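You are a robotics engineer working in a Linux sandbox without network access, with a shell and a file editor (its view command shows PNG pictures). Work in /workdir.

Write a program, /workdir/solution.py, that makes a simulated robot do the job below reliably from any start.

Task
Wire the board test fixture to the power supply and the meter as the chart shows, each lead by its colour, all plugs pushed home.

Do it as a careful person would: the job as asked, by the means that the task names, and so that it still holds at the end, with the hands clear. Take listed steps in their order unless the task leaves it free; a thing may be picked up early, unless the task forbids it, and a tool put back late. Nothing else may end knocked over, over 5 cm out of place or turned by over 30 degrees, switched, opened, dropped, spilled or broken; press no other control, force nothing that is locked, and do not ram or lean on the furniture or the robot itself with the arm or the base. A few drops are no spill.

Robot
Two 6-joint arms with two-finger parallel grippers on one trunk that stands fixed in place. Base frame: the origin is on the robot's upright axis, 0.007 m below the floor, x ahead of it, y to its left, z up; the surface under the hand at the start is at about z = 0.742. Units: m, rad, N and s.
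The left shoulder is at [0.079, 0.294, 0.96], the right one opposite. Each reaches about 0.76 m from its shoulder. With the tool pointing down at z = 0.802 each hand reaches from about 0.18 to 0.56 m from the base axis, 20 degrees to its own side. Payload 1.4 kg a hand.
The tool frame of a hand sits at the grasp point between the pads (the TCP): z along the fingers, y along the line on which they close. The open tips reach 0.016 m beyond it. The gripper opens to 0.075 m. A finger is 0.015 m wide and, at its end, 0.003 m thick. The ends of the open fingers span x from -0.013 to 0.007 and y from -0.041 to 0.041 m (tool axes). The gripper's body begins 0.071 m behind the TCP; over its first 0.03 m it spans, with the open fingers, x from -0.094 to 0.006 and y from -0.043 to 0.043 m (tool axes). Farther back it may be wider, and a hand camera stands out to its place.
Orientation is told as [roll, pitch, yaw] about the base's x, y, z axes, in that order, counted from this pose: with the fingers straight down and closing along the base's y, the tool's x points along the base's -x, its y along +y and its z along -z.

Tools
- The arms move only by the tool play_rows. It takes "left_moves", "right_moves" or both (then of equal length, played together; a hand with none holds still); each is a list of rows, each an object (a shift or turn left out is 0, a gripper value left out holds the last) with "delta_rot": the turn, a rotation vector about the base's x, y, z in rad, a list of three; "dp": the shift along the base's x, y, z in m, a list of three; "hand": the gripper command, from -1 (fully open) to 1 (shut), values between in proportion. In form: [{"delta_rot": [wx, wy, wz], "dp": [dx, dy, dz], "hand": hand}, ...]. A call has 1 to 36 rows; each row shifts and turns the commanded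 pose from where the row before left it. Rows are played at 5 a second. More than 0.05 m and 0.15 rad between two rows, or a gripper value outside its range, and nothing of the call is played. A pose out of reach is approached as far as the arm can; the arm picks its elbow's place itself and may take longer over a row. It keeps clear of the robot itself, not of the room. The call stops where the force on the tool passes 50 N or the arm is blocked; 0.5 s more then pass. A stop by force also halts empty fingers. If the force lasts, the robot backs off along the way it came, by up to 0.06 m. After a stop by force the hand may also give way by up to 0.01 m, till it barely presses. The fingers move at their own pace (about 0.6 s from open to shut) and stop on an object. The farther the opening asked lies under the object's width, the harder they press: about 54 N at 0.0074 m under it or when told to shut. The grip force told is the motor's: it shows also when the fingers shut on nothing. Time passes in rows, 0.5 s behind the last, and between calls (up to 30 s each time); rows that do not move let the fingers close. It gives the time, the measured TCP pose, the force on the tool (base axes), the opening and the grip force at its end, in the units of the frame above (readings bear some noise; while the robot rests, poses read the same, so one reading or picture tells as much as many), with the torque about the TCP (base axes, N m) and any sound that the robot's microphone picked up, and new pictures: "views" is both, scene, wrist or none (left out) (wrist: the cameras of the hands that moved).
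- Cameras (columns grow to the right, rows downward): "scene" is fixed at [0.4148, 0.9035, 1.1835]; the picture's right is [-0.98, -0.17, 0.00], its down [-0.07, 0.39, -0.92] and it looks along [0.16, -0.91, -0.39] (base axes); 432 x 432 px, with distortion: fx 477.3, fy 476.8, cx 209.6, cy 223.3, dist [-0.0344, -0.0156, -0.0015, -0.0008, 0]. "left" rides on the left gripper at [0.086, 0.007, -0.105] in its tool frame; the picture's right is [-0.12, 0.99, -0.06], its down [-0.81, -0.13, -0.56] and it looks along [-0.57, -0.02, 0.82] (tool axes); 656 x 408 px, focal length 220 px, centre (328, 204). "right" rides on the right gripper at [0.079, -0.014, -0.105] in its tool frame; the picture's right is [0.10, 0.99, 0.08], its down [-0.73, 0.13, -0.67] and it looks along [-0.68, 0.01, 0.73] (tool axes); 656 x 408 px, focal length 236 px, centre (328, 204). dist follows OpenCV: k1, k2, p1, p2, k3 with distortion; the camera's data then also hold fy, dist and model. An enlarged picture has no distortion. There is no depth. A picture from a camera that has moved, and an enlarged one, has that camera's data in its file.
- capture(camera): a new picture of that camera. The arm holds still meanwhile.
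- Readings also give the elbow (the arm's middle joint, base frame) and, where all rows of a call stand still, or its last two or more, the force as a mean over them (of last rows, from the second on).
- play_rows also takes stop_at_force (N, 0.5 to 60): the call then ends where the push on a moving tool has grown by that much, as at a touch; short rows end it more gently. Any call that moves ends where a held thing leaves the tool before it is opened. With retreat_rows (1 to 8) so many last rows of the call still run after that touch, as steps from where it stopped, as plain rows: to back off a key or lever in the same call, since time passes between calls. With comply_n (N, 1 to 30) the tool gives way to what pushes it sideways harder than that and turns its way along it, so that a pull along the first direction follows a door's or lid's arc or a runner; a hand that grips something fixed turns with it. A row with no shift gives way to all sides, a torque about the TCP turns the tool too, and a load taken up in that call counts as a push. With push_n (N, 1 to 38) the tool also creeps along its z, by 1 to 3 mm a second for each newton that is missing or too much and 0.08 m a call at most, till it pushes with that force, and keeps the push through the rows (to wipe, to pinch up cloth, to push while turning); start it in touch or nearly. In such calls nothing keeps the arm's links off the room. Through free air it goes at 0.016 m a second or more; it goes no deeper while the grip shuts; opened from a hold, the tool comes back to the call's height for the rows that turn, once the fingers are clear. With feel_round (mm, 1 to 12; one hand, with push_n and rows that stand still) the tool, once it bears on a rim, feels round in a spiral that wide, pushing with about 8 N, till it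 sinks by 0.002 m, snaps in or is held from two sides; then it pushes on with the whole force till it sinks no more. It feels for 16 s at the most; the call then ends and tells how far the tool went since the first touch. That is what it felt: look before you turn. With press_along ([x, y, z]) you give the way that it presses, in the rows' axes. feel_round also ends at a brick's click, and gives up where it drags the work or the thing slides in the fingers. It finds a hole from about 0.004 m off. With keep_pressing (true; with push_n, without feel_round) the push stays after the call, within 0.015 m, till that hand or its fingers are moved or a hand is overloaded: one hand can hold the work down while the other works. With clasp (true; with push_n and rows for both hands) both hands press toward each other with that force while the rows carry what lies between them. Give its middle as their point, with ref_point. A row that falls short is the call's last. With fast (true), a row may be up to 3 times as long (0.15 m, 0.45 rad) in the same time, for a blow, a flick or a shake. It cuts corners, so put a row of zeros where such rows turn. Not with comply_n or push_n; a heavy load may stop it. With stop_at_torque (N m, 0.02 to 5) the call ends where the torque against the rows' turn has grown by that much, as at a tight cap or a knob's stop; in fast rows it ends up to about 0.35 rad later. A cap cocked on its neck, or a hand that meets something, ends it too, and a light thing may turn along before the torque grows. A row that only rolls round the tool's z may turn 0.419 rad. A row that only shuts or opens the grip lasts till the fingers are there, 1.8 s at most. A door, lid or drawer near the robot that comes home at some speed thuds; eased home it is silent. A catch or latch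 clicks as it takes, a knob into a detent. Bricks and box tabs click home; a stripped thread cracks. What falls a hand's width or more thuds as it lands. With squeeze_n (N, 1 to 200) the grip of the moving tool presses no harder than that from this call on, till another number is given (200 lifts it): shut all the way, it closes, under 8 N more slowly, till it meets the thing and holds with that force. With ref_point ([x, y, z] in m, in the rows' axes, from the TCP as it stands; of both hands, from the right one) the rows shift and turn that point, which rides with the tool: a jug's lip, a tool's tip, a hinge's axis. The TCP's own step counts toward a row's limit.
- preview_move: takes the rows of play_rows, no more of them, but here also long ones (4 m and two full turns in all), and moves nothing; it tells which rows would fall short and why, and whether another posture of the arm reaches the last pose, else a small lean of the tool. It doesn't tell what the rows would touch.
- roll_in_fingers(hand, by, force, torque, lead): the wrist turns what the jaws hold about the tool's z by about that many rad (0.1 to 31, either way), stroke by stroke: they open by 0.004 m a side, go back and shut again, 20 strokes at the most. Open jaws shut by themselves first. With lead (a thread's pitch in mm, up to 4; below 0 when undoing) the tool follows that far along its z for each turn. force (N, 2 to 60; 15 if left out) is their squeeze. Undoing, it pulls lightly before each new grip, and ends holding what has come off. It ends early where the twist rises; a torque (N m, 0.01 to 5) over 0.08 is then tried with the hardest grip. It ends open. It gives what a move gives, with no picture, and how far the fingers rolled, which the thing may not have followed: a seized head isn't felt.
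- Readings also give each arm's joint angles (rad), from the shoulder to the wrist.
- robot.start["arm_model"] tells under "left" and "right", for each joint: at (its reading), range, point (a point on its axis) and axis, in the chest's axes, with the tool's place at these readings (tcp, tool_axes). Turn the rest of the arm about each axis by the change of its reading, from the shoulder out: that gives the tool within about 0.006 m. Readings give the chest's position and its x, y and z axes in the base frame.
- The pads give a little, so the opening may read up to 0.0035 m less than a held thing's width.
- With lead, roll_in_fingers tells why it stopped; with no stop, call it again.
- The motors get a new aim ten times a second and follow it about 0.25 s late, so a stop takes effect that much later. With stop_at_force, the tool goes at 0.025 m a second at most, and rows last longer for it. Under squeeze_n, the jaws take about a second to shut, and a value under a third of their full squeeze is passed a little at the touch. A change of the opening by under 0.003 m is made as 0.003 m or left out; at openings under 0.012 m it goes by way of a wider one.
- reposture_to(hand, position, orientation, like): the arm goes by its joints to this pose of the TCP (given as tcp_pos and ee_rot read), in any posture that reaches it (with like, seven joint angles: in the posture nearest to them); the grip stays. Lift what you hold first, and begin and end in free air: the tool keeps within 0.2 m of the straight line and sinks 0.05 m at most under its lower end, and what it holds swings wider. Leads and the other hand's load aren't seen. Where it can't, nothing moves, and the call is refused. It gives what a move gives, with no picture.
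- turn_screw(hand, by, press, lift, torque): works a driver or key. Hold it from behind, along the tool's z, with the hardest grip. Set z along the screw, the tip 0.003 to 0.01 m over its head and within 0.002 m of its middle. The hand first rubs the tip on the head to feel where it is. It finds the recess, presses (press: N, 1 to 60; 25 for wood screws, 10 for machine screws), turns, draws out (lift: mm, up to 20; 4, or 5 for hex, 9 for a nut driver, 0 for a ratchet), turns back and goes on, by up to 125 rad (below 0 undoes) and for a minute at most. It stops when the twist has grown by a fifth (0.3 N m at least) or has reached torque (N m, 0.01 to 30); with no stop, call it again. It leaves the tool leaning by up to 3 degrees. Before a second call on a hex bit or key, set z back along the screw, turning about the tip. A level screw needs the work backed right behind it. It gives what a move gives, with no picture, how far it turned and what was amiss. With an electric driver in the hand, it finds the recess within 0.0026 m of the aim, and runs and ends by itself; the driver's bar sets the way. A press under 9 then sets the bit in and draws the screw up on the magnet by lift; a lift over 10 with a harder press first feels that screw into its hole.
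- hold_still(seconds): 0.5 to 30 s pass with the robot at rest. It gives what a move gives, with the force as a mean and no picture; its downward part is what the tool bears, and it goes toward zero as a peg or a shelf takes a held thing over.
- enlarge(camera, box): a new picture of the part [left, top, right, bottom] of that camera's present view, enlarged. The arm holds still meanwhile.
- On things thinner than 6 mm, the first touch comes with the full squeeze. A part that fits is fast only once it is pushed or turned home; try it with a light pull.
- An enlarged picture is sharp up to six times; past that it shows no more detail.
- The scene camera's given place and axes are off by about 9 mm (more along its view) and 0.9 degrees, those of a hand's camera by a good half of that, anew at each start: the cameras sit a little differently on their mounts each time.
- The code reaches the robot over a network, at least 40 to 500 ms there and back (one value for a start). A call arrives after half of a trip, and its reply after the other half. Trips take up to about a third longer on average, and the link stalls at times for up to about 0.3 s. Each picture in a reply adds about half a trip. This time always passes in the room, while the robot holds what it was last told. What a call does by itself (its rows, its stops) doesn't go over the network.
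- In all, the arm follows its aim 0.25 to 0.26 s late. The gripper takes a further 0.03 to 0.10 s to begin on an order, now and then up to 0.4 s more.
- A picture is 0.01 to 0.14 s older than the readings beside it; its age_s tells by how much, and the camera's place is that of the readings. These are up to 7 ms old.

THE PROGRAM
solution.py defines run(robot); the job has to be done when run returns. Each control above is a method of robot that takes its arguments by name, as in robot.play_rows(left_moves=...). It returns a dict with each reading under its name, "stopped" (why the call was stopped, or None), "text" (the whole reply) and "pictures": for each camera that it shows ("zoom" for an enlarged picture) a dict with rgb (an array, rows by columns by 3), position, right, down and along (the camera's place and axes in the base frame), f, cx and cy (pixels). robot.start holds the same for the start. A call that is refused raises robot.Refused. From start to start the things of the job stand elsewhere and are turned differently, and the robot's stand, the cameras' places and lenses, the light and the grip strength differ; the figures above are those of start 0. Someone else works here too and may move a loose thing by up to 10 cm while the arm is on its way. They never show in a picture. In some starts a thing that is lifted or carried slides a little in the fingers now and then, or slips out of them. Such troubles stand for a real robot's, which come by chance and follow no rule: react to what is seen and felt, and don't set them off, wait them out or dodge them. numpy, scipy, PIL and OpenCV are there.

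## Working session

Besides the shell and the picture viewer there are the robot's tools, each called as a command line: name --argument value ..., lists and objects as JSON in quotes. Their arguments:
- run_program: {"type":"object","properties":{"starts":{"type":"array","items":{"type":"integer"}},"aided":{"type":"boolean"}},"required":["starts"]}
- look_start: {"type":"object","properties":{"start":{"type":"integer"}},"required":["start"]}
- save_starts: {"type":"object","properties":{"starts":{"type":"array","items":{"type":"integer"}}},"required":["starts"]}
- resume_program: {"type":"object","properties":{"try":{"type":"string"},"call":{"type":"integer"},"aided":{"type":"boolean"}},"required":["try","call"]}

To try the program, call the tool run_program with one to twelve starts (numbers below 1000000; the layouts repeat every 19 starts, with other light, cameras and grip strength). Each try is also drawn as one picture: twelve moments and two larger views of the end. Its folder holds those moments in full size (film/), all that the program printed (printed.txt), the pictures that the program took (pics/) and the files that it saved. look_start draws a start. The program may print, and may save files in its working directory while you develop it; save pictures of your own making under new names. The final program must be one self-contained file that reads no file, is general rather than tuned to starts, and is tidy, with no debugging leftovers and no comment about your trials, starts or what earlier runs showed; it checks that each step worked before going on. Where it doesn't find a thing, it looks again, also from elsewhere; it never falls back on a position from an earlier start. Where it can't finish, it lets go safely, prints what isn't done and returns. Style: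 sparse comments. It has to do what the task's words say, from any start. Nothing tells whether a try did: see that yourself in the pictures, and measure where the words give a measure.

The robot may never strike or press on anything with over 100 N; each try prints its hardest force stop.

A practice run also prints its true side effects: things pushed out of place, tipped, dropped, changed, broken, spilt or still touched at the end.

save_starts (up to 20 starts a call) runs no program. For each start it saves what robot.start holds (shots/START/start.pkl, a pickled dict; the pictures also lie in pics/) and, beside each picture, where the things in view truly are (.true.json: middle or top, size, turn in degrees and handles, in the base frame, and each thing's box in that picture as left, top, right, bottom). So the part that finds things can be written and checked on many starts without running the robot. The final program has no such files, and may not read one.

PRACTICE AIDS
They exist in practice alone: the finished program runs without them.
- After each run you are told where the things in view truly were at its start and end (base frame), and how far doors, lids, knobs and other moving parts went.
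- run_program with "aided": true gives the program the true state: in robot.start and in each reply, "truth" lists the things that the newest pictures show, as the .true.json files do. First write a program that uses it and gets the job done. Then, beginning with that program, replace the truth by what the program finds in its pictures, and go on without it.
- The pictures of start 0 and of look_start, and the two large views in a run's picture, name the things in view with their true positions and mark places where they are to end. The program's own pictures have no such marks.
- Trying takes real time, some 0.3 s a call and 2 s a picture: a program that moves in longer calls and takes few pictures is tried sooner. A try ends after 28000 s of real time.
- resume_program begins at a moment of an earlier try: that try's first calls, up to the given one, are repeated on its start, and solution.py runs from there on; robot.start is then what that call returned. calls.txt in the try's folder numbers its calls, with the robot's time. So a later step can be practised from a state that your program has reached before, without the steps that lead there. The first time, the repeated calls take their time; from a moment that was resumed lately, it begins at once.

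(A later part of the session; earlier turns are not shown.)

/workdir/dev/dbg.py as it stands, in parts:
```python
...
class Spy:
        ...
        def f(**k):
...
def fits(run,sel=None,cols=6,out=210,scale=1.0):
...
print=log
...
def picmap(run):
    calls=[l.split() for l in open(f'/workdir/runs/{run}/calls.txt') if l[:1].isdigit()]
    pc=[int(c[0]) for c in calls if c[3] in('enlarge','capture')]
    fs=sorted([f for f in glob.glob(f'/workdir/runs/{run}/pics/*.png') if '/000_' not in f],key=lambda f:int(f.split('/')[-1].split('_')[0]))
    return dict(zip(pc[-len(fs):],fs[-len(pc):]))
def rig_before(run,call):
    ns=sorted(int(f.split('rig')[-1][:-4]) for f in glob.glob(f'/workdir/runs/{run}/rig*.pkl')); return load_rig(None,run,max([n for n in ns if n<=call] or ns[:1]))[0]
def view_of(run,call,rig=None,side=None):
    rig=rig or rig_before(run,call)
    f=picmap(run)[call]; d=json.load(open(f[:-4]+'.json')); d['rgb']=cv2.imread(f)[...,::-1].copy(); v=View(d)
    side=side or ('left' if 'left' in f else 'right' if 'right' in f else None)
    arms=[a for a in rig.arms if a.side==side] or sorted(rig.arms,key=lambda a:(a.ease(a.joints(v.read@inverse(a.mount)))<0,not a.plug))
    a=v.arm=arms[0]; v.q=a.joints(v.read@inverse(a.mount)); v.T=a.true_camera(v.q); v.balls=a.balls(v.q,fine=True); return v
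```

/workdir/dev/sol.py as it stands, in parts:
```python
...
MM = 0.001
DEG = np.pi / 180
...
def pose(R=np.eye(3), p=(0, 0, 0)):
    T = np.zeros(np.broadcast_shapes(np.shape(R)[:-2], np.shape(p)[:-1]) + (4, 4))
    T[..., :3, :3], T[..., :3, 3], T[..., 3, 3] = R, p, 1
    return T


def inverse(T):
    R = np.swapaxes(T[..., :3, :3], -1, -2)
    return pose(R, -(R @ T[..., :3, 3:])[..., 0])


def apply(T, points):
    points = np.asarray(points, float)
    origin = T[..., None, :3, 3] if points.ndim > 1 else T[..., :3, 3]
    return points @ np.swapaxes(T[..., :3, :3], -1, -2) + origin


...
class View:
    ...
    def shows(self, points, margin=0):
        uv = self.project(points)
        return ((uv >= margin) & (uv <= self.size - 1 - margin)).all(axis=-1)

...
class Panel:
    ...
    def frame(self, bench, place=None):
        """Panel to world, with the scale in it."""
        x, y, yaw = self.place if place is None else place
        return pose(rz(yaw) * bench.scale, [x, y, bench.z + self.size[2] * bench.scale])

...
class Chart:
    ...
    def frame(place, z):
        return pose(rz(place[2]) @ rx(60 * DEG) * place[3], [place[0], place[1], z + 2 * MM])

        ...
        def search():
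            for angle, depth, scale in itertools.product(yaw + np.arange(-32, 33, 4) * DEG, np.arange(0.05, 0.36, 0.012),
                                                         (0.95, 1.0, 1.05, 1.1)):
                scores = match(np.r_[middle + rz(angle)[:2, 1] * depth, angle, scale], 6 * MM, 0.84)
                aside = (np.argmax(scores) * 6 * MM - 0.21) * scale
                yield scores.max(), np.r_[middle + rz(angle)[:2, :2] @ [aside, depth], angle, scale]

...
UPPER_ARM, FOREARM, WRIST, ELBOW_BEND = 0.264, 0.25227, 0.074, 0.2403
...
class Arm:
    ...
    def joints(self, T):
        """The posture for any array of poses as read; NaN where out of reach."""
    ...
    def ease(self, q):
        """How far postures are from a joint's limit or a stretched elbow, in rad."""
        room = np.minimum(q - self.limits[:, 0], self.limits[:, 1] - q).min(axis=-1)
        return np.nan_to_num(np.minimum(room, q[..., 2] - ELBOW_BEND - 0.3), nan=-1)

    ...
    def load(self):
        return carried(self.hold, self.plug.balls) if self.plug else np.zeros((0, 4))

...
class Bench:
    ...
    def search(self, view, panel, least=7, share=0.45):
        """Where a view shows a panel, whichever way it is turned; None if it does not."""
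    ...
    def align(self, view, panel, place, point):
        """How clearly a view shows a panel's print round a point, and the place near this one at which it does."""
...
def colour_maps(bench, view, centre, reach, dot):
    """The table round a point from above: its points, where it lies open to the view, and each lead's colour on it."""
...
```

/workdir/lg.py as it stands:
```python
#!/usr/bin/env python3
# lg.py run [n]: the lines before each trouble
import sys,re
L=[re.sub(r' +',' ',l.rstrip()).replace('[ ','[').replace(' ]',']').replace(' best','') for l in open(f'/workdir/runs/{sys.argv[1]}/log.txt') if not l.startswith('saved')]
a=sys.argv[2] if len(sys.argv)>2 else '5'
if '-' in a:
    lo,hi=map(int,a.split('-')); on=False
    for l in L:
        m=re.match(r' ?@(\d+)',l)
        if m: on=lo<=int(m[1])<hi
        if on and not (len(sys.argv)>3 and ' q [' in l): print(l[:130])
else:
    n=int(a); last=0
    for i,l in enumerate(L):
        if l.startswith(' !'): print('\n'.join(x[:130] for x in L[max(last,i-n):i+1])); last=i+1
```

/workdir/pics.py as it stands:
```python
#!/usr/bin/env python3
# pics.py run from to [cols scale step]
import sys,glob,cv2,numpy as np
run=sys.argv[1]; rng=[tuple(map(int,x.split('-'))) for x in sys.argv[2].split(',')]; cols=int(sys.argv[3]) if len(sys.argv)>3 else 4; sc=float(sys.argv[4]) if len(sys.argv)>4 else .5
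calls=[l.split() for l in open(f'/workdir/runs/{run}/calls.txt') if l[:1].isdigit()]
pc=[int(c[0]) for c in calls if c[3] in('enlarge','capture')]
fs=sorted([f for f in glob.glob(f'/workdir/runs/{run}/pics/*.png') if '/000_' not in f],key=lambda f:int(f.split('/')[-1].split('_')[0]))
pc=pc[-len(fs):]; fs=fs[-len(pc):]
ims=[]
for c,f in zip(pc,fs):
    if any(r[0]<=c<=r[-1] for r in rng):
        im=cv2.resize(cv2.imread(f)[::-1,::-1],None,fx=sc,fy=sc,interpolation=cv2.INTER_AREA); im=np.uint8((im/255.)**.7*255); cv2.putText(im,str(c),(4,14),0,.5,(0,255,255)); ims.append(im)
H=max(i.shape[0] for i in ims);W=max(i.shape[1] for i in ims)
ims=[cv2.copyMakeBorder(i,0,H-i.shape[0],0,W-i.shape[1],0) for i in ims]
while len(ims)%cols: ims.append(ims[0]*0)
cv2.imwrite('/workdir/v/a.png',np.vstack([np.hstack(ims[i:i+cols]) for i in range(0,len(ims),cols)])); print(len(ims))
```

View /workdir/v/a.png

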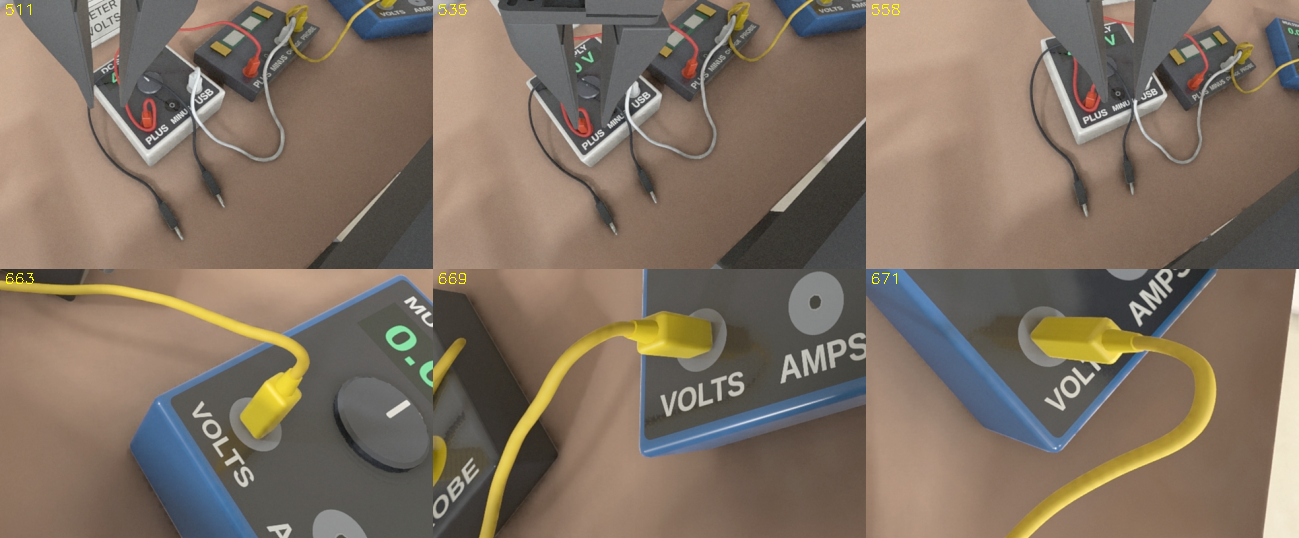

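```bash
cd /workdir/dev; cat > /tmp/a.py <<'E'
from dbg import *
run='033_start40'; rig=rig_before(run,583); b=rig.bench; p=b.panels['meter']
pm=picmap(run)
for c in [c for c in pm if 425<c<560 or 660<c<672]:
  for side in ('right','left'):
    v=view_of(run,c,rig,side)
    if not np.isfinite(v.q).all() or v.arm.ease(v.q)<-0.01: continue
    if not v.shows(apply(p.frame(b),p.sockets['VOLTS']),10): continue
    cl,pl=b.align(v,p,p.place,p.sockets['VOLTS']); print(c,side,round(cl,1),((pl-p.place)*[1e3,1e3,1/DEG]).round(1))
E
python3 - < /tmp/a.py; cd ..; ./lg.py 033_start40 420-490 x | cut -c1-120
```

```text
426 right 5.6 [2.  0.3 0. ]
463 left 1.0 [-4.3  9.8  0. ]
465 left 1.0 [ -8.2 -18.5   1. ]
470 left 0.9 [ -9.2 -21.6   0. ]
474 left 1.0 [-6.   8.1  0. ]
511 left 1.0 [-10.8   1.6   0. ]
535 left 1.0 [-11.5   0.6   0. ]
663 right 1.0 [ 14.5 -14.1   0. ]
665 right 1.4 [ 10.6 -15.8   7. ]
667 right 1.1 [  7.9 -21.2  -2. ]
667 left 1.0 [  0.8 -33.8   0. ]
669 right 0.9 [19.7  1.5 -3.5]
671 right 2.3 [ 10.5 -12.2   9. ]
@440 t878 y>fPROBE
 grip 9.6
 @457 right front a-98 r-180 p[-3.1 0.1 10.7] w 0.0096 cover 9.8
 take 9.9
 @470 left rear a15 r-90 p[6.9 -0.6 32.2] w 0.0096 cover 15.9
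 socket [-0.1 1.8] left 2.4
 socket [1. 0.1] right 2.9
 socket [-0.6 0.9] left 3.2
 hover [0.2 0.5 -1.3] [0.0006 -0.0008 -0.0012]
 7 [-0.7 -0.3 9.] [-2.1 3.5 4.1]
 # 487 ['heard: snap']
 12 [-0.4 0.5 14.5] [-0.6 1.3 9.9]
```

```bash
cd /workdir; cat > lag.sh <<'E'
#!/bin/bash
# lag.sh RUN lo hi
awk -v a=$2 -v b=$3 '$1>=a && $1<=b && $2=="play_rows" {$2=$3=$4=$5=$6=$7=$8=""; print}' runs/$1/times.txt | sed 's/_run_code>//; s/  */ /g; s/hand_over/ho/; s/drive_home/dh/' | paste - - -
E
chmod +x lag.sh; ./lag.sh 033_start40 428 490; ./pics.py 033_start40 426-480 7 0.29
```

```text
428 poise>settle>glide r* 6 [ 0 2 -4 -2 4 0]	429 poise>settle>glide r* 6 [ 0 0 -7 0 3 3]	430 poise>settle>glide r* 6 [ 0 4 -8 -2 1 0]
431 poise>settle>glide r* 6 [ 0 -4 0 -4 2 -1]	432 poise>settle>glide r* 6 [ 3 0 2 -6 2 0]	433 poise>settle>glide r* 6 [ 3 4 -1 -6 4 3]
434 dh>push>press r* 6 [ 2 4 8 -7 4 2]	435 dh>push>press r* 5 [-1 14 6 8 0 0]	436 dh>push>press r* 5 [ 1 22 18 9 -1 3]
437 dh>push>press r* 5 [ 0 33 24 17 0 5]	438 dh>push>press r* 6 [ 3 -7 -2 3 1 2]	439 dh>grip r 3 [ 3 -8 -1 4 -1 0]
440 dh>withdraw>glide r 11 [ 0 3 -13 7 2 4]	441 let_go>withdraw>glide r 9 [ -1 -3 -10 5 0 0]	442 overlook>face>travel r 8 [ -9 6 8 -9 12 -10]
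445 recognise>face>travel r 6 [ -7 -5 8 -11 -3 -8]	447 grasp>travel r 17 [ -7 7 -10 11 -6 7]	448 grasp>glide r 13 [-1 3 -4 -2 0 3]
450 grasp>glide r 12 [ 2 15 4 -19 5 1]	452 grasp>settle>glide r 8 [ 2 1 -1 1 2 -1]	453 grasp>glide r 4 [ 3 4 8 -18 1 -2]
454 grasp>grip r 3 [ 1 6 2 -32 0 -1]	455 withdraw>glide r* 8 [ 1 -15 0 6 1 1]	457 hoist>travel r* 26 [ 21 -6 -12 15 19 5]
458 ho>travel r* 25 [ 2 8 9 -9 -13 4]	459 ho>glide r* 6 [ 1 1 5 -4 -7 -5]	460 ho>travel l 17 [ 0 12 9 0 -12 2]
462 ho>glide l 15 [ 0 -1 0 3 -6 -3]	464 ho>glide l 13 [ 0 -6 -2 8 -9 -6]	466 ho>glide l 7 [ 1 -4 0 0 -9 2]
467 ho>grip l 3 [ 2 -5 1 2 -7 -3]	468 ho>grip r 3 [ 1 1 5 -4 -7 -5]	469 ho>glide r 7 [ -1 4 -10 18 5 -10]
471 line_up>make_way>travel r 15 [ 6 -21 -4 -5 12 -5]	472 line_up>travel l* 17 [ 2 -4 33 -19 13 -5]	475 line_up>glide l* 15 [ -2 -11 20 -13 2 3]
477 triangulate>face>travel r 8 [ -5 0 4 -1 -11 -6]	479 poise>glide l* 11 [ 2 5 14 -13 2 1]	481 poise>settle>glide l* 8 [ 1 -5 10 -12 2 2]
482 poise>settle>glide l* 6 [ 2 1 -7 -2 1 2]	483 poise>settle>glide l* 7 [ 0 3 2 -7 2 -1]	484 poise>settle>glide l* 7 [ 0 1 -1 -4 -1 -1]
485 dh>push>press l* 6 [ 1 22 -6 11 2 1]	486 dh>push>press l* 5 [ 1 43 9 8 1 1]	487 dh>push>press l* 5 [ 0 82 6 19 0 1]
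488 dh>push>press l* 6 [ 3 9 -13 7 3 0]	489 dh>grip l 3 [ 2 7 -9 10 3 1]	490 dh>withdraw>glide l 11 [ 1 -8 1 -3 -2 -1]
21
```

View /workdir/v/a.png

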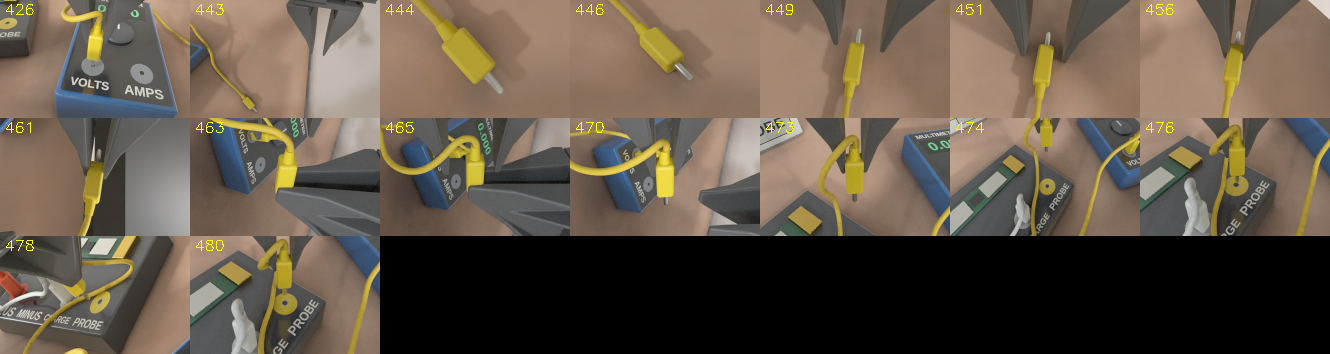

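```bash
cd /workdir/dev; cat > /tmp/a.py <<'E'
from dbg import *
run='033_start38'; last=None
for n in sorted(int(f.split('rig')[-1][:-4]) for f in glob.glob(f'/workdir/runs/{run}/rig*.pkl')):
    P=pickle.load(open(f'/workdir/runs/{run}/rig{n}.pkl','rb'))[0].bench.panels
    if last is None or abs(P['meter']-last).max()>0: print(n,P['meter']); last=P['meter']
for run,c,side in (('032_start42',117,'right'),('032_start42',139,'right')):
    rig=rig_before(run,c); b=rig.bench; v=view_of(run,c,rig,side)
    y=[p for p in b.plugs if p.colour=='yellow'][0]
    pts,bare,maps=colour_maps(b,v,y.T[:3,3],.25,1*MM)
    m=np.uint8(maps['yellow']>.5); n,lab,st,_=cv2.connectedComponentsWithStats(m); k=1+np.argmax(st[1:,4]); m=np.uint8(lab==k)
    cs=cv2.findContours(m,cv2.RETR_LIST,cv2.CHAIN_APPROX_NONE)[0]
    print(sum(cv2.arcLength(cv2.approxPolyDP(c,1.2,True),True) for c in cs)/2, b.scale)
E
python3 - < /tmp/a.py; cd ..;  ./lg.py 033_start38 0-900 x | grep -v 'socket\|^ [0-9]\|hover' | cut -c1-100 | paste - - -
```

```text
45 [ 0.529  -0.1529 -1.7793]
192 [ 0.5111 -0.1672 -1.8326]
802 [ 0.4903 -0.1605 -1.7802]
514.5341012477875 1.0148853329606506
514.1656297445297 1.0148853329606506
@45 t119 w>fCHARGE	 grip 11.6	 @67 right front a118 r0 p[4.2 0.2 14.7] w 0.0116 cover 9.6
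 take 25.7	 @79 right front a116 r-0 p[4.6 -0. 15.6] w 0.0116 cover 9.7	 take 25.4
 @92 right front a115 r-1 p[4.3 -0.2 16.1] w 0.0116 cover 9.4	 take 25.7	 @104 right front a117 r-1 p[4.7 0.1 15.4] w 0.0116 cover 9.8
 take 25.4	 @116 right front a116 r-1 p[4.4 -0.1 15.7] w 0.0116 cover 9.5	 take 25.4
 @129 right front a116 r-1 p[4.3 -0.3 15.7] w 0.0116 cover 9.3	 take 25.7	 @141 right front a116 r-1 p[4.4 -0. 15.7] w 0.0116 cover 9.5
 take 25.7	 ! 153 white lead to fixture CHARGE: the plug did not go in	@153 t353 w>fCHARGE
 ! 171 white lead to fixture CHARGE: the plug is no longer where it was	@171 t401 w>fCHARGE	 grip 13.2
 @192 right rear a114 r180 p[21.2 -0.5 5.3] w 0.0132 cover 13.7	 take 7.3	 @205 left front a-104 r-90 p[-1. 0.5 12.6] w 0.0067 cover 7.6
 take 7.3	 # 218 ['heard: thud']	 @220 right rear a13 r-90 p[11.5 -0.1 36.] w 0.0067 cover 20.7
 take 7.0	 @233 left front a-103 r-90 p[-2.3 0. 9.6] w 0.0067 cover 9.5	 take 7.6
 @246 right rear a19 r-89 p[8.1 -0.6 31.4] w 0.007 cover 15.2	 # 266 ['heard: snap']	@269 t622 w>sUSB
 grip 14.6	 @288 right front a129 r-0 p[3.4 0.3 12.2] w 0.0146 cover 9.4	 take 7.8
 @301 left rear a14 r-90 p[2.9 -0.3 29.9] w 0.0078 cover 12.7	 # 369 ['heard: snap']	@372 t832 b>sMINUS
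 grip 10.0	 @385 left rear a105 r-0 p[20.5 -0.9 7.2] w 0.01 cover 13.2	 take 10.3
 @398 right front a-135 r-90 p[-0.7 0.2 9.5] w 0.01 cover 9.3	 take 9.7	 @412 left rear a15 r90 p[5.7 0.1 30.] w 0.0097 cover 13.5
 # 434 ['heard: snap']	@437 t972 b>fMINUS	 grip 10.0
 @456 left front a115 r-0 p[4.4 -0.2 12.3] w 0.0097 cover 12.0	 take 10.0	 @469 right rear a23 r0 p[4.3 -0.3 31.3] w 0.01 cover 13.7
 # 494 ['heard: snap']	@497 t1100 r>sPLUS	 grip 9.7
 @511 left rear a92 r0 p[18.9 -0.3 10.2] w 0.0097 cover 12.7	 take 28.6	 @523 left rear a92 r1 p[19.2 -0. 11.] w 0.0097 cover 13.0
 take 9.7	 @536 right front a133 r90 p[1.9 -0.2 10.1] w 0.0097 cover 9.2	 take 9.7
 @549 left rear a15 r90 p[5.3 -0.4 29.9] w 0.0097 cover 13.2	 # 592 ['heard: snap', 'stopped in row 3 (left hand): the force on the tool passed its limit at 50 N	@595 t1301 r>fPLUS
 grip 10.0	 @613 left rear a-86 r-180 p[-29.1 0.4 13.3] w 0.01 cover 14.6	 take 10.0
 @626 right front a178 r-180 p[0.3 -0.3 6.1] w 0.01 cover 10.1	 take 9.7	 @639 left rear a16 r180 p[7.3 0.1 34.2] w 0.0097 cover 17.8
 # 689 ['heard: snap']	@692 t1520 y>mVOLTS	 grip 9.7
 @712 right rear a80 r-2 p[19.8 0. 19.] w 0.0097 cover 14.1	 take 28.6	 @724 right rear a77 r-3 p[20.5 -0.2 21.2] w 0.0097 cover 15.3
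 take 28.6	 @735 right rear a72 r-3 p[19.8 -0.3 22.4] w 0.0097 cover 15.1	 take 10.0
 @748 left front a143 r-90 p[0.5 0.3 10.] w 0.0097 cover 8.1	 take 15.4	 @761 left front a144 r-90 p[0.6 0.5 9.9] w 0.0097 cover 8.2
 take 10.8	 @774 right rear a3 r90 p[0.5 -0.7 30.4] w 0.0097 cover 14.1	 # 799 ['heard: snap']
@802 t1763 y>fPROBE	 grip 10.0	 @818 right rear a-74 r-180 p[-23.5 -0.5 19.1] w 0.01 cover 13.9
 take 9.7	 @831 left front a180 r-180 p[-1.8 0.3 6.5] w 0.0097 cover 9.5	 take 10.8
 @845 right rear a14 r180 p[4.4 -0.4 30.3] w 0.01 cover 13.5	 # 867 ['heard: snap']	HOME 8 real 4189
```

```bash
cd /workdir; ./lg.py 033_start38 67-104; ./lag.sh 033_start38 67 92; ./lg.py 033_start38 511-522; ./lag.sh 033_start38 511 523; ./lg.py 033_start38 712-734; ./lag.sh 033_start38 712 735; cd dev; python3 -c "
from dbg import *
fits('033_start38',list(range(5,17)),6,210)"
```

```text
 @67 right front a118 r0 p[4.2 0.2 14.7] w 0.0116 cover 9.6
 5 white d [-1. -0.4 -0.7] [0.3 -1.8 -0.1] q [0.77 0.14 0.87]
 6 white d [-1.1 -3.4 6.5] [-1.4 -0.3 0.8] q [0.51 0.22 0.19]
 7 white d [-1.1 -8. 3.3] [-3.9 -0.6 -0.1] q [0.56 0.2 0.47]
 8 white d [0.2 -0.3 0.5] [-0.6 -0.3 -0.3] q [0.56 0.17 0.46]
 9 white d [-0.6 -0.1 1.4] [-0.3 0.1 -0.3] q [0.42 0.11 0.35]
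 10 white d [-0.9 -0.9 3.4] [-0.7 -0.6 -0.3] q [0.43 0.05 0.23]
 11 white d [0.2 -1.6 0.5] [-0.6 0.6 -0.2] q [0.51 0.12 0.33]
 take 25.7
 12 white d [-0.2 0.3 0.2] [-0.1 -0.4 -0.2] q [0.87 0.34 0.88]
 @79 right front a116 r-0 p[4.6 -0. 15.6] w 0.0116 cover 9.7
 13 white d [-0.3 -0.3 -0.4] [0. 0. -0.1] q [0.86 0.42 0.88]
 14 white d [-1.3 -2.7 -1.4] [0.2 1.3 -0.3] q [0.36 0.3 0.13]
 15 white d [-1.3 -3.6 5.1] [-2.7 1.2 0.6] q [0.43 0.33 0.11]
 16 white d [-0.6 -1.4 -4.] [0. -0.4 -1.9] q [0.46 0.33 0.12]
 17 white d [-1.9 0.6 2.] [-0.2 -0.1 0.4] q [0.44 0.38 0.44]
 18 white d [-1.9 0.1 2.7] [-0.4 -0.1 0.1] q [0.45 0.41 0.49]
 19 white d [-0. 0.2 0.6] [-0.2 -0.1 0.1] q [0.47 0.34 0.59]
 take 25.4
 20 white d [-1.7 0.4 3.3] [0.3 -0.8 -0.2] q [0.85 0.43 0.89]
 @92 right front a115 r-1 p[4.3 -0.2 16.1] w 0.0116 cover 9.4
 21 white d [0.4 -0.1 0.1] [0.1 1. -0.1] q [0.54 0.47 0.88]
 22 white d [-1.4 -0.5 2.5] [-1.5 0.2 0.5] q [0.5 0.28 0.34]
 23 white d [-1.4 -1. 3.1] [-1.9 0.3 0.5] q [0.51 0.29 0.33]
 24 white d [-0.1 -1.2 -4.6] [-1. -0.2 -1.] q [0.52 0.25 0.34]
 25 white d [-0. 0.5 1.7] [-0.4 0.5 -0.1] q [0.48 0.36 0.19]
 26 white d [0. 0.1 2.1] [-1.1 0.5 -0.2] q [0.48 0.36 0.17]
 27 white d [0. -0.3 0.3] [-0.2 0.1 -0.] q [0.49 0.36 0.17]
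 take 25.7
 28 white d [2.2 0. -2.2] [0.1 1. -0.] q [0.61 0.56 0.88]
68 ho>travel r* 7 [ 4 -15 1 9 -8 -11]	69 ho>glide r* 6 [ 0 -8 -2 0 -3 0]	70 ho>travel l 25 [ 13 4 8 -32 -17 17]
72 ho>glide l 14 [ 16 -9 2 -7 -27 7]	74 ho>glide l 12 [ 14 -4 15 -11 -9 2]	76 ho>glide l 8 [ 6 4 0 0 -10 1]
77 ho>grip l 3 [ 7 3 1 0 -9 0]	78 ho>glide l 8 [-16 11 -9 17 16 -9]	80 ho>make_way>travel l 14 [-28 -10 39 -50 2 -22]
81 ho>travel r* 1 [ 2 -1 0 0 3 0]	82 ho>glide r* 6 [ 0 0 -12 3 2 -1]	83 ho>travel l 14 [ -8 15 2 -16 14 0]
85 ho>glide l 14 [-11 2 -1 5 16 -3]	87 ho>glide l 9 [ 5 -6 7 4 5 -3]	89 ho>glide l 6 [5 1 7 1 2 0]
90 ho>grip l 3 [ 5 0 8 1 2 -2]	91 ho>glide l 8 [-7 8 -3 2 5 -2]	
 @511 left rear a92 r0 p[18.9 -0.3 10.2] w 0.0097 cover 12.7
 172 red d [-2.9 0.3 -0.8] [-0. -2.2 0.5] q [0.95 0.85 0.62]
 173 red d [1.6 0.1 -0.5] [0.4 3.8 0.1] q [0.79 0. 0.]
 174 red d [-0.2 -0.7 -0.6] [0.3 -1.4 -0.5] q [0.81 0. 0.]
 take 28.6
 175 red d [-1.6 -0. -0.8] [0.1 1.9 0.3] q [0.95 0.83 0.55]
512 ho>travel l* 15 [ -1 -16 2 1 -8 11]	513 ho>glide l* 6 [ 2 -6 -3 5 -1 6]	514 ho>travel r 12 [ 4 13 25 -22 -8 9]
516 ho>glide r 17 [ 1 -2 14 -8 -2 0]	518 ho>glide r 14 [ -5 0 14 -17 -4 -2]	520 ho>glide r 8 [ -4 3 11 -11 -3 -2]
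521 ho>grip r 3 [ -3 5 7 -10 -3 -1]	522 ho>glide r 11 [ -4 -11 0 -10 -5 0]	
 @712 right rear a80 r-2 p[19.8 0. 19.] w 0.0097 cover 14.1
 225 yellow d [-7.5 0. -1.6] [0.2 2.2 -1.] q [0.9 0.79 0.47]
 226 yellow d [-7. -3.3 -0.4] [1.1 -8.6 0.1] q [0.97 0.9 0.77]
 227 yellow d [-1.4 -3.4 1.8] [-0.7 0.8 -0.6] q [0.58 0.55 0.28]
 take 28.6
 228 yellow d [-6.8 0.3 -0.7] [-0.2 -4.9 0.4] q [0.85 0.82 0.59]
 @724 right rear a77 r-3 p[20.5 -0.2 21.2] w 0.0097 cover 15.3
 229 yellow d [-5.6 0.1 -1.4] [-0.2 -3.4 -0.1] q [0.88 0.82 0.54]
 230 yellow d [-4.4 -4.1 -0.6] [0.6 -0.2 0.3] q [0.97 0.89 0.74]
 231 yellow d [-4.1 -0.9 -0.6] [-0.5 -1.4 -2.2] q [0.55 0.32 0.2]
 232 yellow d [-4.7 -1.2 0.4] [-0.8 -1.6 -1.3] q [0.5 0.1 0.13]
 233 yellow d [-0.2 -2.7 -1.] [-0.4 -0.2 0.8] q [0.69 0.88 0.58]
 take 28.6
 234 yellow d [-5.5 0.2 -0.7] [-0. -2.2 0.1] q [0.84 0.83 0.61]
713 ho>travel r* 10 [ -9 -16 4 3 -7 4]	714 ho>glide r* 6 [-3 -9 8 -2 -2 0]	715 ho>travel l 22 [ 2 6 29 -25 -7 -8]
717 ho>glide l 16 [-4 2 -5 -1 -7 0]	719 ho>glide l 18 [ 0 -13 28 -15 0 0]	721 ho>glide l 8 [ 2 -12 12 -6 3 2]
722 ho>grip l 3 [ 0 -13 7 -6 0 1]	723 ho>glide l 11 [ 6 -19 17 -11 6 0]	725 ho>travel r* 5 [ -6 -14 -2 16 5 8]
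726 ho>glide r* 6 [ -5 -14 0 9 2 0]	727 ho>travel l 4 [ -6 -26 17 3 -8 14]	729 ho>glide l 18 [ 0 -5 6 -8 1 0]
731 ho>glide l 17 [ 6 0 2 21 9 5]	733 ho>grip l 3 [ 6 0 2 21 9 5]	734 ho>glide l 13 [ 0 -16 6 -4 -3 0]
```

View /workdir/v/a.png

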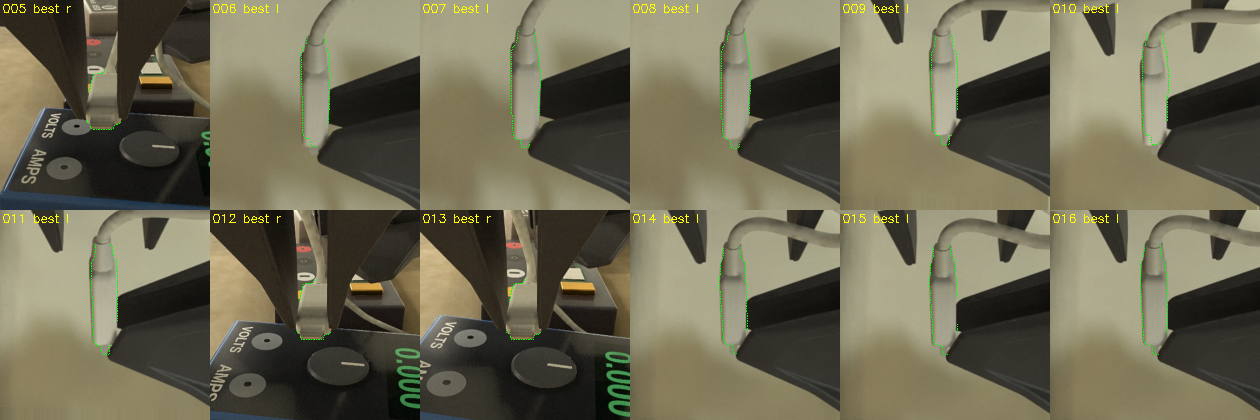

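```bash
cd /workdir; cat > lagstat.py <<'E'
#!/usr/bin/env python3
import sys,re,numpy as np
np.set_printoptions(precision=0,suppress=True,linewidth=200)
for run in sys.argv[1:]:
    D={}
    for l in open(f'runs/{run}/times.txt'):
        m=re.search(r'(\w+)>(travel|glide) ([lr])(\*?) (\d+) \[(.*)\]',l)
        if m:
            k='travel' if m[2]=='travel' else 'settle' if m[1]=='settle' else None
            if k: D.setdefault((m[3],k),[]).append([int(x) for x in m[6].split()])
    for s in 'lr':
        print(run,s,*[f"{k} n{len(D[s,k])} med|.| {np.median(np.abs(D[s,k]),axis=0)} p90 {np.percentile(np.abs(D[s,k]),90,axis=0)}" for k in ('travel','settle')])
E
chmod +x lagstat.py; ./lagstat.py 032_start42 032_start44 033_start38 033_start39 033_start40 033_start60; sed -n 72,76p runs/033_start38/calls.txt | cut -c1-250; ./lg.py 033_start38 549-594 x | cut -c1-220;  ./lag.sh 033_start38 549 594
```

```text
032_start42 l travel n67 med|.| [ 5. 11.  8.  7.  8.  7.] p90 [ 9. 18. 16. 15. 13. 12.] settle n22 med|.| [2. 2. 2. 3. 0. 1.] p90 [3. 4. 6. 7. 2. 2.]
032_start42 r travel n67 med|.| [ 4. 12.  7.  6.  9.  7.] p90 [ 9. 20. 16. 14. 14. 12.] settle n36 med|.| [1. 6. 6. 3. 2. 2.] p90 [ 3. 28. 14. 10.  6.  4.]
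032_start44 l travel n65 med|.| [ 5. 10.  7.  5. 10.  6.] p90 [ 9. 17. 15. 13. 15. 14.] settle n32 med|.| [1. 2. 2. 6. 0. 1.] p90 [ 3.  4. 10.  8.  3.  4.]
032_start44 r travel n84 med|.| [ 4.  9.  8.  6. 10.  8.] p90 [ 8. 18. 16. 19. 15. 13.] settle n8 med|.| [0. 1. 2. 2. 2. 1.] p90 [1. 2. 4. 6. 2. 2.]
033_start38 l travel n87 med|.| [ 5. 11. 10.  9.  8.  9.] p90 [10. 19. 23. 21. 13. 15.] settle n67 med|.| [1. 4. 8. 6. 1. 1.] p90 [ 3. 11. 18. 13.  3.  3.]
033_start38 r travel n93 med|.| [ 4. 13.  9.  8.  8.  8.] p90 [ 8. 20. 25. 22. 13. 14.] settle n40 med|.| [1. 4. 6. 4. 2. 1.] p90 [ 3. 15. 13. 10.  8.  5.]
033_start39 l travel n60 med|.| [ 3. 10.  9.  7.  9.  7.] p90 [ 7. 18. 15. 17. 13. 11.] settle n9 med|.| [ 4.  4.  9.  5. 11.  3.] p90 [ 9.  7. 14.  7. 15.  5.]
033_start39 r travel n59 med|.| [ 4. 10.  7.  7.  7.  6.] p90 [ 7. 16. 13. 14. 13. 12.] settle n38 med|.| [1. 3. 3. 2. 2. 1.] p90 [ 2.  7. 12.  7.  3.  3.]
033_start40 l travel n90 med|.| [ 4. 12. 11.  7.  8.  7.] p90 [11. 22. 22. 18. 15. 17.] settle n36 med|.| [2. 3. 4. 3. 2. 2.] p90 [ 4.  6. 13. 10.  4.  6.]
033_start40 r travel n102 med|.| [ 5. 12.  8.  8.  9.  7.] p90 [10. 22. 21. 20. 15. 15.] settle n44 med|.| [1. 6. 6. 4. 1. 2.] p90 [ 3. 11. 19. 16.  4.  4.]
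033_start60 l travel n101 med|.| [ 5. 12. 12.  9.  8.  7.] p90 [13. 27. 32. 20. 20. 16.] settle n85 med|.| [3. 4. 6. 6. 3. 3.] p90 [15.  9. 16. 20. 34. 10.]
033_start60 r travel n99 med|.| [ 5. 14. 11.  9.  9.  8.] p90 [11. 23. 26. 28. 17. 16.] settle n36 med|.| [2. 2. 7. 5. 2. 1.] p90 [ 4.  6. 12. 11.  9.  4.]
72 200.9 s play_rows
73 201.2 s enlarge
74 205.4 s play_rows
75 205.7 s enlarge
76 209.1 s play_rows
 @549 left rear a15 r90 p[5.3 -0.4 29.9] w 0.0097 cover 13.2
 socket [-2.9 0.6] left 4.5
 socket [1.1 -3.2] right 3.4
 socket [-1.9 0.5] left 4.1
 hover [0.1 2.1 -2.8] [-0.0001 0.0003 -0.0009]
 socket [-1.6 0.7] left 4.3
 socket [0.3 -1.7] right 3.1
 socket [0.1 0.3] left 5.6
 hover [-0.3 0.3 -2.6] [0. -0.0006 0.0025]
 7 [-1.2 -0.3 5.5] [0. 1. 6.5]
 12 [-2.1 -0.7 8.8] [-1.1 0.8 10.7]
 17 [-1.3 -1.4 10.5] [0.7 0.7 17.1]
 21 [-2. -1.6 11.4] [0.5 -0.3 22.2]
 # 592 ['heard: snap', 'stopped in row 3 (left hand): the force on the tool passed its limit at 50 N (the readings are from after 
550 line_up>make_way>travel r 13 [ 9 -7 12 1 10 17]	551 line_up>travel l* 18 [ 4 3 9 -13 6 -7]	554 line_up>glide l* 17 [ -2 6 -10 5 1 0]
556 triangulate>face>travel r 13 [ -3 10 -10 1 -2 -4]	558 poise>glide l* 10 [ 1 4 -5 -2 -1 0]	560 poise>settle>glide l* 6 [ -2 -2 3 -12 -2 -1]
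561 poise>settle>glide l* 6 [ 0 2 5 -13 -1 0]	562 poise>settle>glide l* 6 [ 1 1 11 -13 -1 4]	563 poise>settle>glide l* 6 [ 0 0 8 -4 -1 3]
564 poise>settle>glide l* 6 [ 0 -5 4 -3 0 -2]	565 poise>settle>glide l* 6 [-1 -2 6 -7 0 -3]	566 poise>settle>glide l* 6 [ -1 -1 5 -11 -2 -5]
567 poise>settle>glide l* 6 [-1 0 3 -1 -2 -3]	568 dh>glide l* 6 [ 0 -13 6 -10 0 -2]	569 line_up>travel l* 5 [ 1 19 -32 13 -5 2]
572 line_up>glide l* 18 [-3 7 -1 -4 0 -4]	574 triangulate>face>travel r 4 [ 0 -22 23 -14 5 5]	576 stir>glide l* 9 [ 0 -1 1 3 -1 0]
577 _run_module_as_main>stir l* 31 [ -8 -10 15 1 -4 -7]	578 poise>glide l* 6 [ -1 -11 15 -3 -1 -3]	580 poise>settle>glide l* 7 [ -2 -13 9 -3 -2 -1]
581 poise>settle>glide l* 6 [ -2 -15 11 -8 0 1]	582 poise>settle>glide l* 6 [ -1 -11 1 -1 -1 3]	583 poise>settle>glide l* 6 [ 0 -9 14 -5 0 3]
584 poise>settle>glide l* 7 [ 1 -14 10 -1 0 0]	585 poise>settle>glide l* 6 [ 1 -16 21 -17 0 0]	586 poise>settle>glide l* 6 [ 0 -12 15 -10 0 1]
587 dh>push>press l* 6 [ 1 -1 25 -14 0 0]	588 dh>push>press l* 5 [ 0 35 10 3 -1 0]	589 dh>push>press l* 5 [ -1 55 35 -12 0 0]
590 dh>push>press l* 5 [ 0 88 47 -20 -1 4]	591 dh>push>press l* 5 [ -1 114 54 -23 -2 2]	592 dh>push>press l* 5 [ 0 129 71 -25 -4 2]
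593 dh>push>press l* 6 [ 2 -13 -3 12 4 1]	594 dh>grip l 3 [ 1 -14 -3 10 3 0]	
```

```bash
cd /workdir; ./lg.py 033_start60 163-282 x | cut -c1-70 | paste - - -;  ./lg.py 033_start60 432-722 x | cut -c1-70 | paste - - -; ./lg.py 033_start60 804-832 x | cut -c1-70 | paste - - -
```

```text
@163 t350 b>sMINUS	 grip 9.5	 @180 left rear a104 r-0 p[21.9 -0.1 9.3] w 0.0095 cover 14.6
 take 28.2	 @192 left rear a101 r-0 p[21.8 0.1 10.] w 0.0094 cover 14.8	 take 28.2
 @204 left rear a100 r0 p[21.6 -0.1 10.1] w 0.0094 cover 14.6	 take 28.2	 @216 left rear a100 r0 p[21.6 0.1 10.4] w 0.0094 cover 14.6
 take 9.5	 @229 right front a136 r90 p[2.3 0.1 9.5] w 0.0094 cover 9.8	 take 15.1
 @246 right front a134 r90 p[3.2 -0.2 9.2] w 0.0094 cover 10.7	 take 9.5	 @259 left rear a7 r90 p[3.6 -0.1 33.8] w 0.0094 cover 17.3
 socket [-0.2 0.9] left 5.0	 socket [2.4 0.8] right 3.5	 socket [-0.1 0.3] left 4.7
 hover [0.5 0. -2.3] [0.0001 -0.0006 -0.0014]	 7 [0.3 -0.1 8.] [1.1 0.4 5.2]	 12 [0.8 -0.3 12.] [-0.6 0.2 11.6]
 # 279 ['heard: snap']	 17 [-0.9 -0.1 16.4] [3.1 -0.6 18.1]	
@432 t862 r>fPLUS	 grip 9.7	 @447 left front a116 r-0 p[1.4 -0.1 13.2] w 0.0095 cover 9.3
 take 10.0	 @460 right rear a20 r90 p[5.5 0.8 30.1] w 0.01 cover 13.0	 socket [9.9 -1.3] right 2.5
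 socket [-9.6 -3.1] left 3.0	 socket [11.2 -1.4] right 1.9	 hover [-1.1 2.1 -3.8] [-0.0027 -0.0059 -0.006]
 ! 484 red lead to fixture PLUS: out of the right arm's reach	@484 t948 r>fPLUS	 grip 9.5
 @511 left rear a41 r0 p[15.1 -0.2 27.5] w 0.0094 cover 14.7	 socket [1.4 -0.3] left 5.1	 socket [-0.5 -1.8] right 2.1
 socket [1.6 -0.2] left 5.7	 hover [2.1 -1.9 -1.5] [0.0013 0.0038 -0.0008]	 socket [1.7 0.1] left 5.1
 socket [-1.7 0.] right 2.6	 socket [-1.6 -0.6] right 3.7	 socket [-1.1 -0.2] left 5.8
 hover [1.4 -3.1 -0.5] [0.0013 0.0033 -0.0017]	 socket [-0.8 1.] left 2.9	 socket [-2.9 -4.5] right 1.7
 socket [-2. -4.1] right 1.7	 socket [3.5 -3.1] right 2.5	 socket [-0.6 0.7] left 2.6
 hover [3.9 -1.7 -0.6] [0.006 0.0058 0.0056]	 socket [-0.9 1.] left 3.0	 socket [3.9 -0.6] right 2.1
 socket [-3. -6.4] right 2.2	 socket [3. -2.2] right 2.1	 socket [-7.5 1.7] left 2.2
 hover [-13.8 19. -5.3] [-0.006 -0.006 -0.006]	 take 9.5	 # 614 ['left hand out of reach, approached as far as the arm can: row
 @615 right front a-132 r91 p[-0.5 -0.3 11.6] w 0.0094 cover 7.8	 take 28.1	 @628 right front a-135 r93 p[-0.3 -0.6 11.4] w 0.0094 cover 7.7
 take 9.9	 @641 left rear a6 r1 p[4. -3.1 33.8] w 0.0109 cover 17.4	 ! 644 red lead to fixture PLUS: the plug has slipped out of the finge
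@644 t1267 r>fPLUS	 grip 9.5	 @669 left rear a69 r-1 p[17.6 0.2 20.8] w 0.0095 cover 12.5
 take 9.5	 @682 right front a135 r90 p[1.7 0. 10.1] w 0.0095 cover 9.0	 take 9.5
 @695 left rear a14 r90 p[4.7 0.1 29.2] w 0.0095 cover 12.5	 socket [-3.4 1.4] left 2.7	 socket [4. -3.4] right 2.0
 socket [-3.5 -2.7] right 3.0	 socket [-5.1 2.8] left 2.5	 hover [-0.6 -0.1 -2.1] [-0.0046 -0.0049 -0.0002]
 7 [-1.4 -0.9 9.1] [-0.8 -0.1 4.4]	 12 [-0.7 -0.9 11.9] [1.9 0. 12.3]	 # 719 ['heard: snap']
 17 [-0.6 -1.7 17.4] [3.7 -2.3 16.6]		
@804 t1580 y>fPROBE	 grip 9.5	 @818 right front a-99 r-178 p[-2.8 -0.2 11.1] w 0.0094 cover 9.4
 take 10.4	 ! 830 yellow lead to fixture PROBE: the plug has slipped out of the f	@830 t1632 y>fPROBE
 grip 9.9		
```

```bash
cd /workdir; ./lag.sh 033_start60 180 192; ./lag.sh 033_start60 446 484;  ./lag.sh 033_start60 509 530; ./pics.py 033_start60 433-470,485-520,556-568,585-592 8 0.25
```

```text
181 ho>travel l* 8 [ -2 -29 12 6 -9 9]	182 ho>glide l* 6 [ 0 -15 9 -2 -3 5]	183 ho>travel r 12 [ 8 14 -12 -8 8 3]
185 ho>glide r 15 [ 0 10 -16 4 1 -4]	187 ho>glide r 14 [ 6 -10 12 0 9 2]	189 ho>glide r 8 [ 3 -15 11 0 4 -1]
190 ho>grip r 3 [ 3 -16 12 0 4 -1]	191 ho>glide r 10 [ 5 -30 16 -7 5 -2]	
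447 hoist>travel l* 10 [ 7 -10 -12 10 11 9]	448 ho>travel l* 6 [ -7 3 1 -3 -11 -11]	449 ho>glide l* 6 [-3 -1 0 0 -1 -1]
450 ho>travel r 9 [ 6 28 0 -16 -11 9]	452 ho>glide r 14 [ 4 0 -9 0 -11 3]	454 ho>glide r 11 [ 4 0 2 -12 -6 6]
456 ho>glide r 8 [ -2 2 -2 -12 -5 8]	457 ho>grip r 3 [ -2 3 0 -9 -5 -10]	458 ho>grip l 3 [ -3 -3 4 -16 0 2]
459 ho>glide l 7 [-1 -4 -3 0 3 3]	461 line_up>travel r* 22 [ -7 -14 62 -48 45 -10]	464 line_up>travel r* 2 [ -6 -36 53 -48 47 -12]
467 line_up>glide r* 16 [ -3 -10 21 -31 33 -10]	469 triangulate>face>travel l 3 [ 5 3 -6 3 13 7]	471 poise>glide r* 8 [ 0 -4 39 -27 -6 10]
473 poise>settle>glide r* 8 [ -2 -4 5 -5 -13 6]	474 poise>settle>glide r* 6 [ -1 1 2 -8 -12 5]	475 poise>settle>glide r* 6 [ -1 4 13 -11 -14 5]
476 poise>settle>glide r* 7 [-4 2 12 -4 1 -1]	477 poise>settle>glide r* 7 [ -3 -2 24 -12 5 -3]	478 poise>settle>glide r* 6 [-5 8 7 -5 7 -2]
479 poise>settle>glide r* 6 [ -1 -3 38 -19 10 0]	480 poise>settle>glide r* 7 [-1 7 11 5 8 2]	481 dh>glide r* 10 [ -1 8 17 -11 -3 4]
482 line_up>travel r* 4 [ -1 -2 24 -20 -14 0]		
509 withdraw>glide l* 7 [ 0 -13 -4 2 0 8]	511 hoist>travel l* 12 [ -3 -15 19 -15 -1 14]	512 line_up>travel l* 12 [ -4 7 20 -15 -2 5]
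515 line_up>glide l* 17 [ -8 -7 22 -18 6 -1]	517 triangulate>face>travel r 8 [ 2 20 11 -7 -21 3]	519 poise>glide l* 11 [-1 -1 6 4 4 0]
521 poise>settle>glide l* 6 [-2 -5 12 0 0 0]	522 poise>settle>glide l* 6 [-3 -2 -3 10 -1 2]	523 poise>settle>glide l* 6 [-3 0 -3 4 -8 -1]
524 poise>settle>glide l* 6 [ 2 2 -1 15 -24 4]	525 poise>settle>glide l* 7 [ 1 -1 8 6 3 6]	526 poise>settle>glide l* 6 [-6 -2 7 0 6 -1]
527 poise>settle>glide l* 7 [-5 0 4 0 2 -1]	528 poise>settle>glide l* 6 [-4 0 1 -2 12 -2]	529 dh>glide l* 6 [ 0 -9 0 6 3 -3]
530 line_up>travel l* 8 [ 4 15 -12 9 13 9]		
40
```

View /workdir/v/a.png

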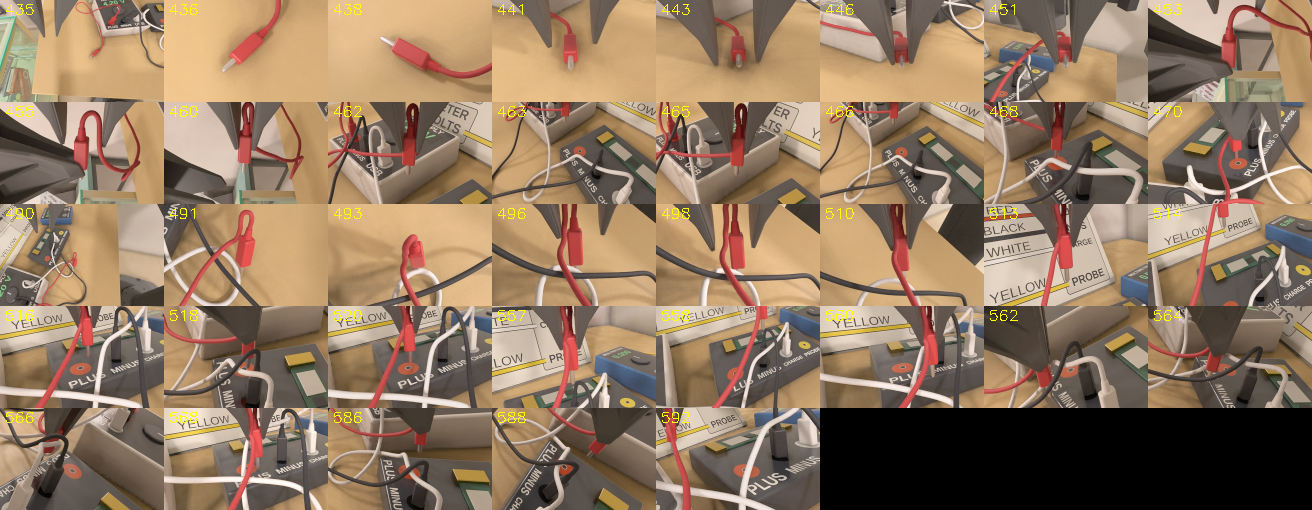

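```bash
cd /workdir/dev; cat > /tmp/a.py <<'E'
from dbg import *
R=[]
for run in ['032_start42','032_start44','033_start38','033_start39','033_start40','033_start60']:
    rig=rig_before(run,50); pm=picmap(run)
    for l in open(f'/workdir/runs/{run}/times.txt'):
        m=re.search(r'^(\d+).* (\S+)>(travel|glide) ([lr])(\*?) (\d+) \[(.*)\]',l)
        if m and int(m[1])+1 in pm and (m[2].endswith('face') or (m[3]=='glide' and m[2].endswith(('hand_over','grasp')) and not m[5])):
            d=json.load(open(pm[int(m[1])+1][:-4]+'.json')); a=rig.arms[m[4]=='r']
            q=a.joints(pose(np.c_[d['right'],d['down'],d['along']],d['position'])@inverse(a.mount))
            if a.ease(q)<0: continue
            pitch, side = q[1] + q[2] + q[3], q[4] - np.pi / 2
            wrist = (0.94 + 0.62 * np.cos(side)) * np.sin(pitch); elbow = wrist + 5.4 * np.sin(q[1] + q[2] - ELBOW_BEND)
            R.append([m[3]=='travel',elbow+8.8*np.sin(q[1]),elbow,wrist,q[2]]+[int(x) for x in m[7].split()])
R=np.array(R,float); np.set_printoptions(precision=0)
for tr in (1,0):
  S=R[R[:,0]==tr]; print('travel' if tr else 'glide')
  for name,c,j,edges in (('load1',1,1,(-5,5,8,11,13,18)),('load2',2,2,(0,4,5,6,8)),('q2',4,2,(0,.9,1.2,1.6,2,3)),('load3',3,3,(-2,-.5,0,.5,1,2)),('q2->3',4,3,(0,.9,1.2,1.6,2,3))):
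    print(name,*[f"{a}-{b} n{k.sum()} {np.percentile(S[k,5+j],[10,50,90])}" for a,b in zip(edges,edges[1:]) for k in [(S[:,c]>a)&(S[:,c]<=b)] if k.sum()>3])
E
python3 - < /tmp/a.py
```

```text
travel
load1 -5-5 n60 [-12.  -4.   8.] 5-8 n98 [-15.  -2.  12.] 8-11 n213 [-18.   8.  19.] 11-13 n70 [-21.  10.  19.]
load2 0-4 n25 [ 0.  6. 14.] 4-5 n121 [-11.   5.  15.] 5-6 n255 [-16.   1.  18.] 6-8 n41 [-18.   0.  22.]
q2 0-0.9 n10 [-22.   4.  33.] 0.9-1.2 n55 [-21.   0.  25.] 1.2-1.6 n152 [-16.   1.  18.] 1.6-2 n115 [-12.   3.  17.] 2-3 n110 [-8.  7. 15.]
load3 -2--0.5 n33 [-15.  -4.   6.] -0.5-0 n124 [-11.   0.   9.] 0-0.5 n137 [-16.  -3.   9.] 0.5-1 n105 [-19.  -4.  11.] 1-2 n43 [-18.  -8.   4.]
q2->3 0-0.9 n10 [-22.  -4.  14.] 0.9-1.2 n55 [-15.  -3.   9.] 1.2-1.6 n152 [-16.  -2.  10.] 1.6-2 n115 [-14.  -2.   9.] 2-3 n110 [-17.  -6.   8.]
glide
load1 -5-5 n22 [-5.  0.  2.] 5-8 n110 [-5.  0. 12.] 8-11 n82 [-5.  1. 10.] 11-13 n53 [-6.  1.  7.] 13-18 n84 [-9.  1. 10.]
load2 0-4 n123 [-4.  1.  8.] 4-5 n81 [-6.  0. 11.] 5-6 n89 [-9.  1.  8.] 6-8 n58 [-9.  2. 14.]
q2 0-0.9 n15 [-8.  6. 30.] 0.9-1.2 n71 [-9.  2. 12.] 1.2-1.6 n52 [-10.   0.  11.] 1.6-2 n61 [-7.  0.  7.] 2-3 n152 [-3.  1.  7.]
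load3 -2--0.5 n29 [-9.  0.  8.] -0.5-0 n72 [-14.  -2.   7.] 0-0.5 n77 [-16.  -3.   5.] 0.5-1 n51 [-17.  -2.   8.] 1-2 n122 [-15.  -2.   9.]
q2->3 0-0.9 n15 [-23.  -4.  13.] 0.9-1.2 n71 [-10.  -1.   5.] 1.2-1.6 n52 [-13.  -2.   6.] 1.6-2 n61 [-11.   0.   8.] 2-3 n152 [-18.  -2.   7.]
```

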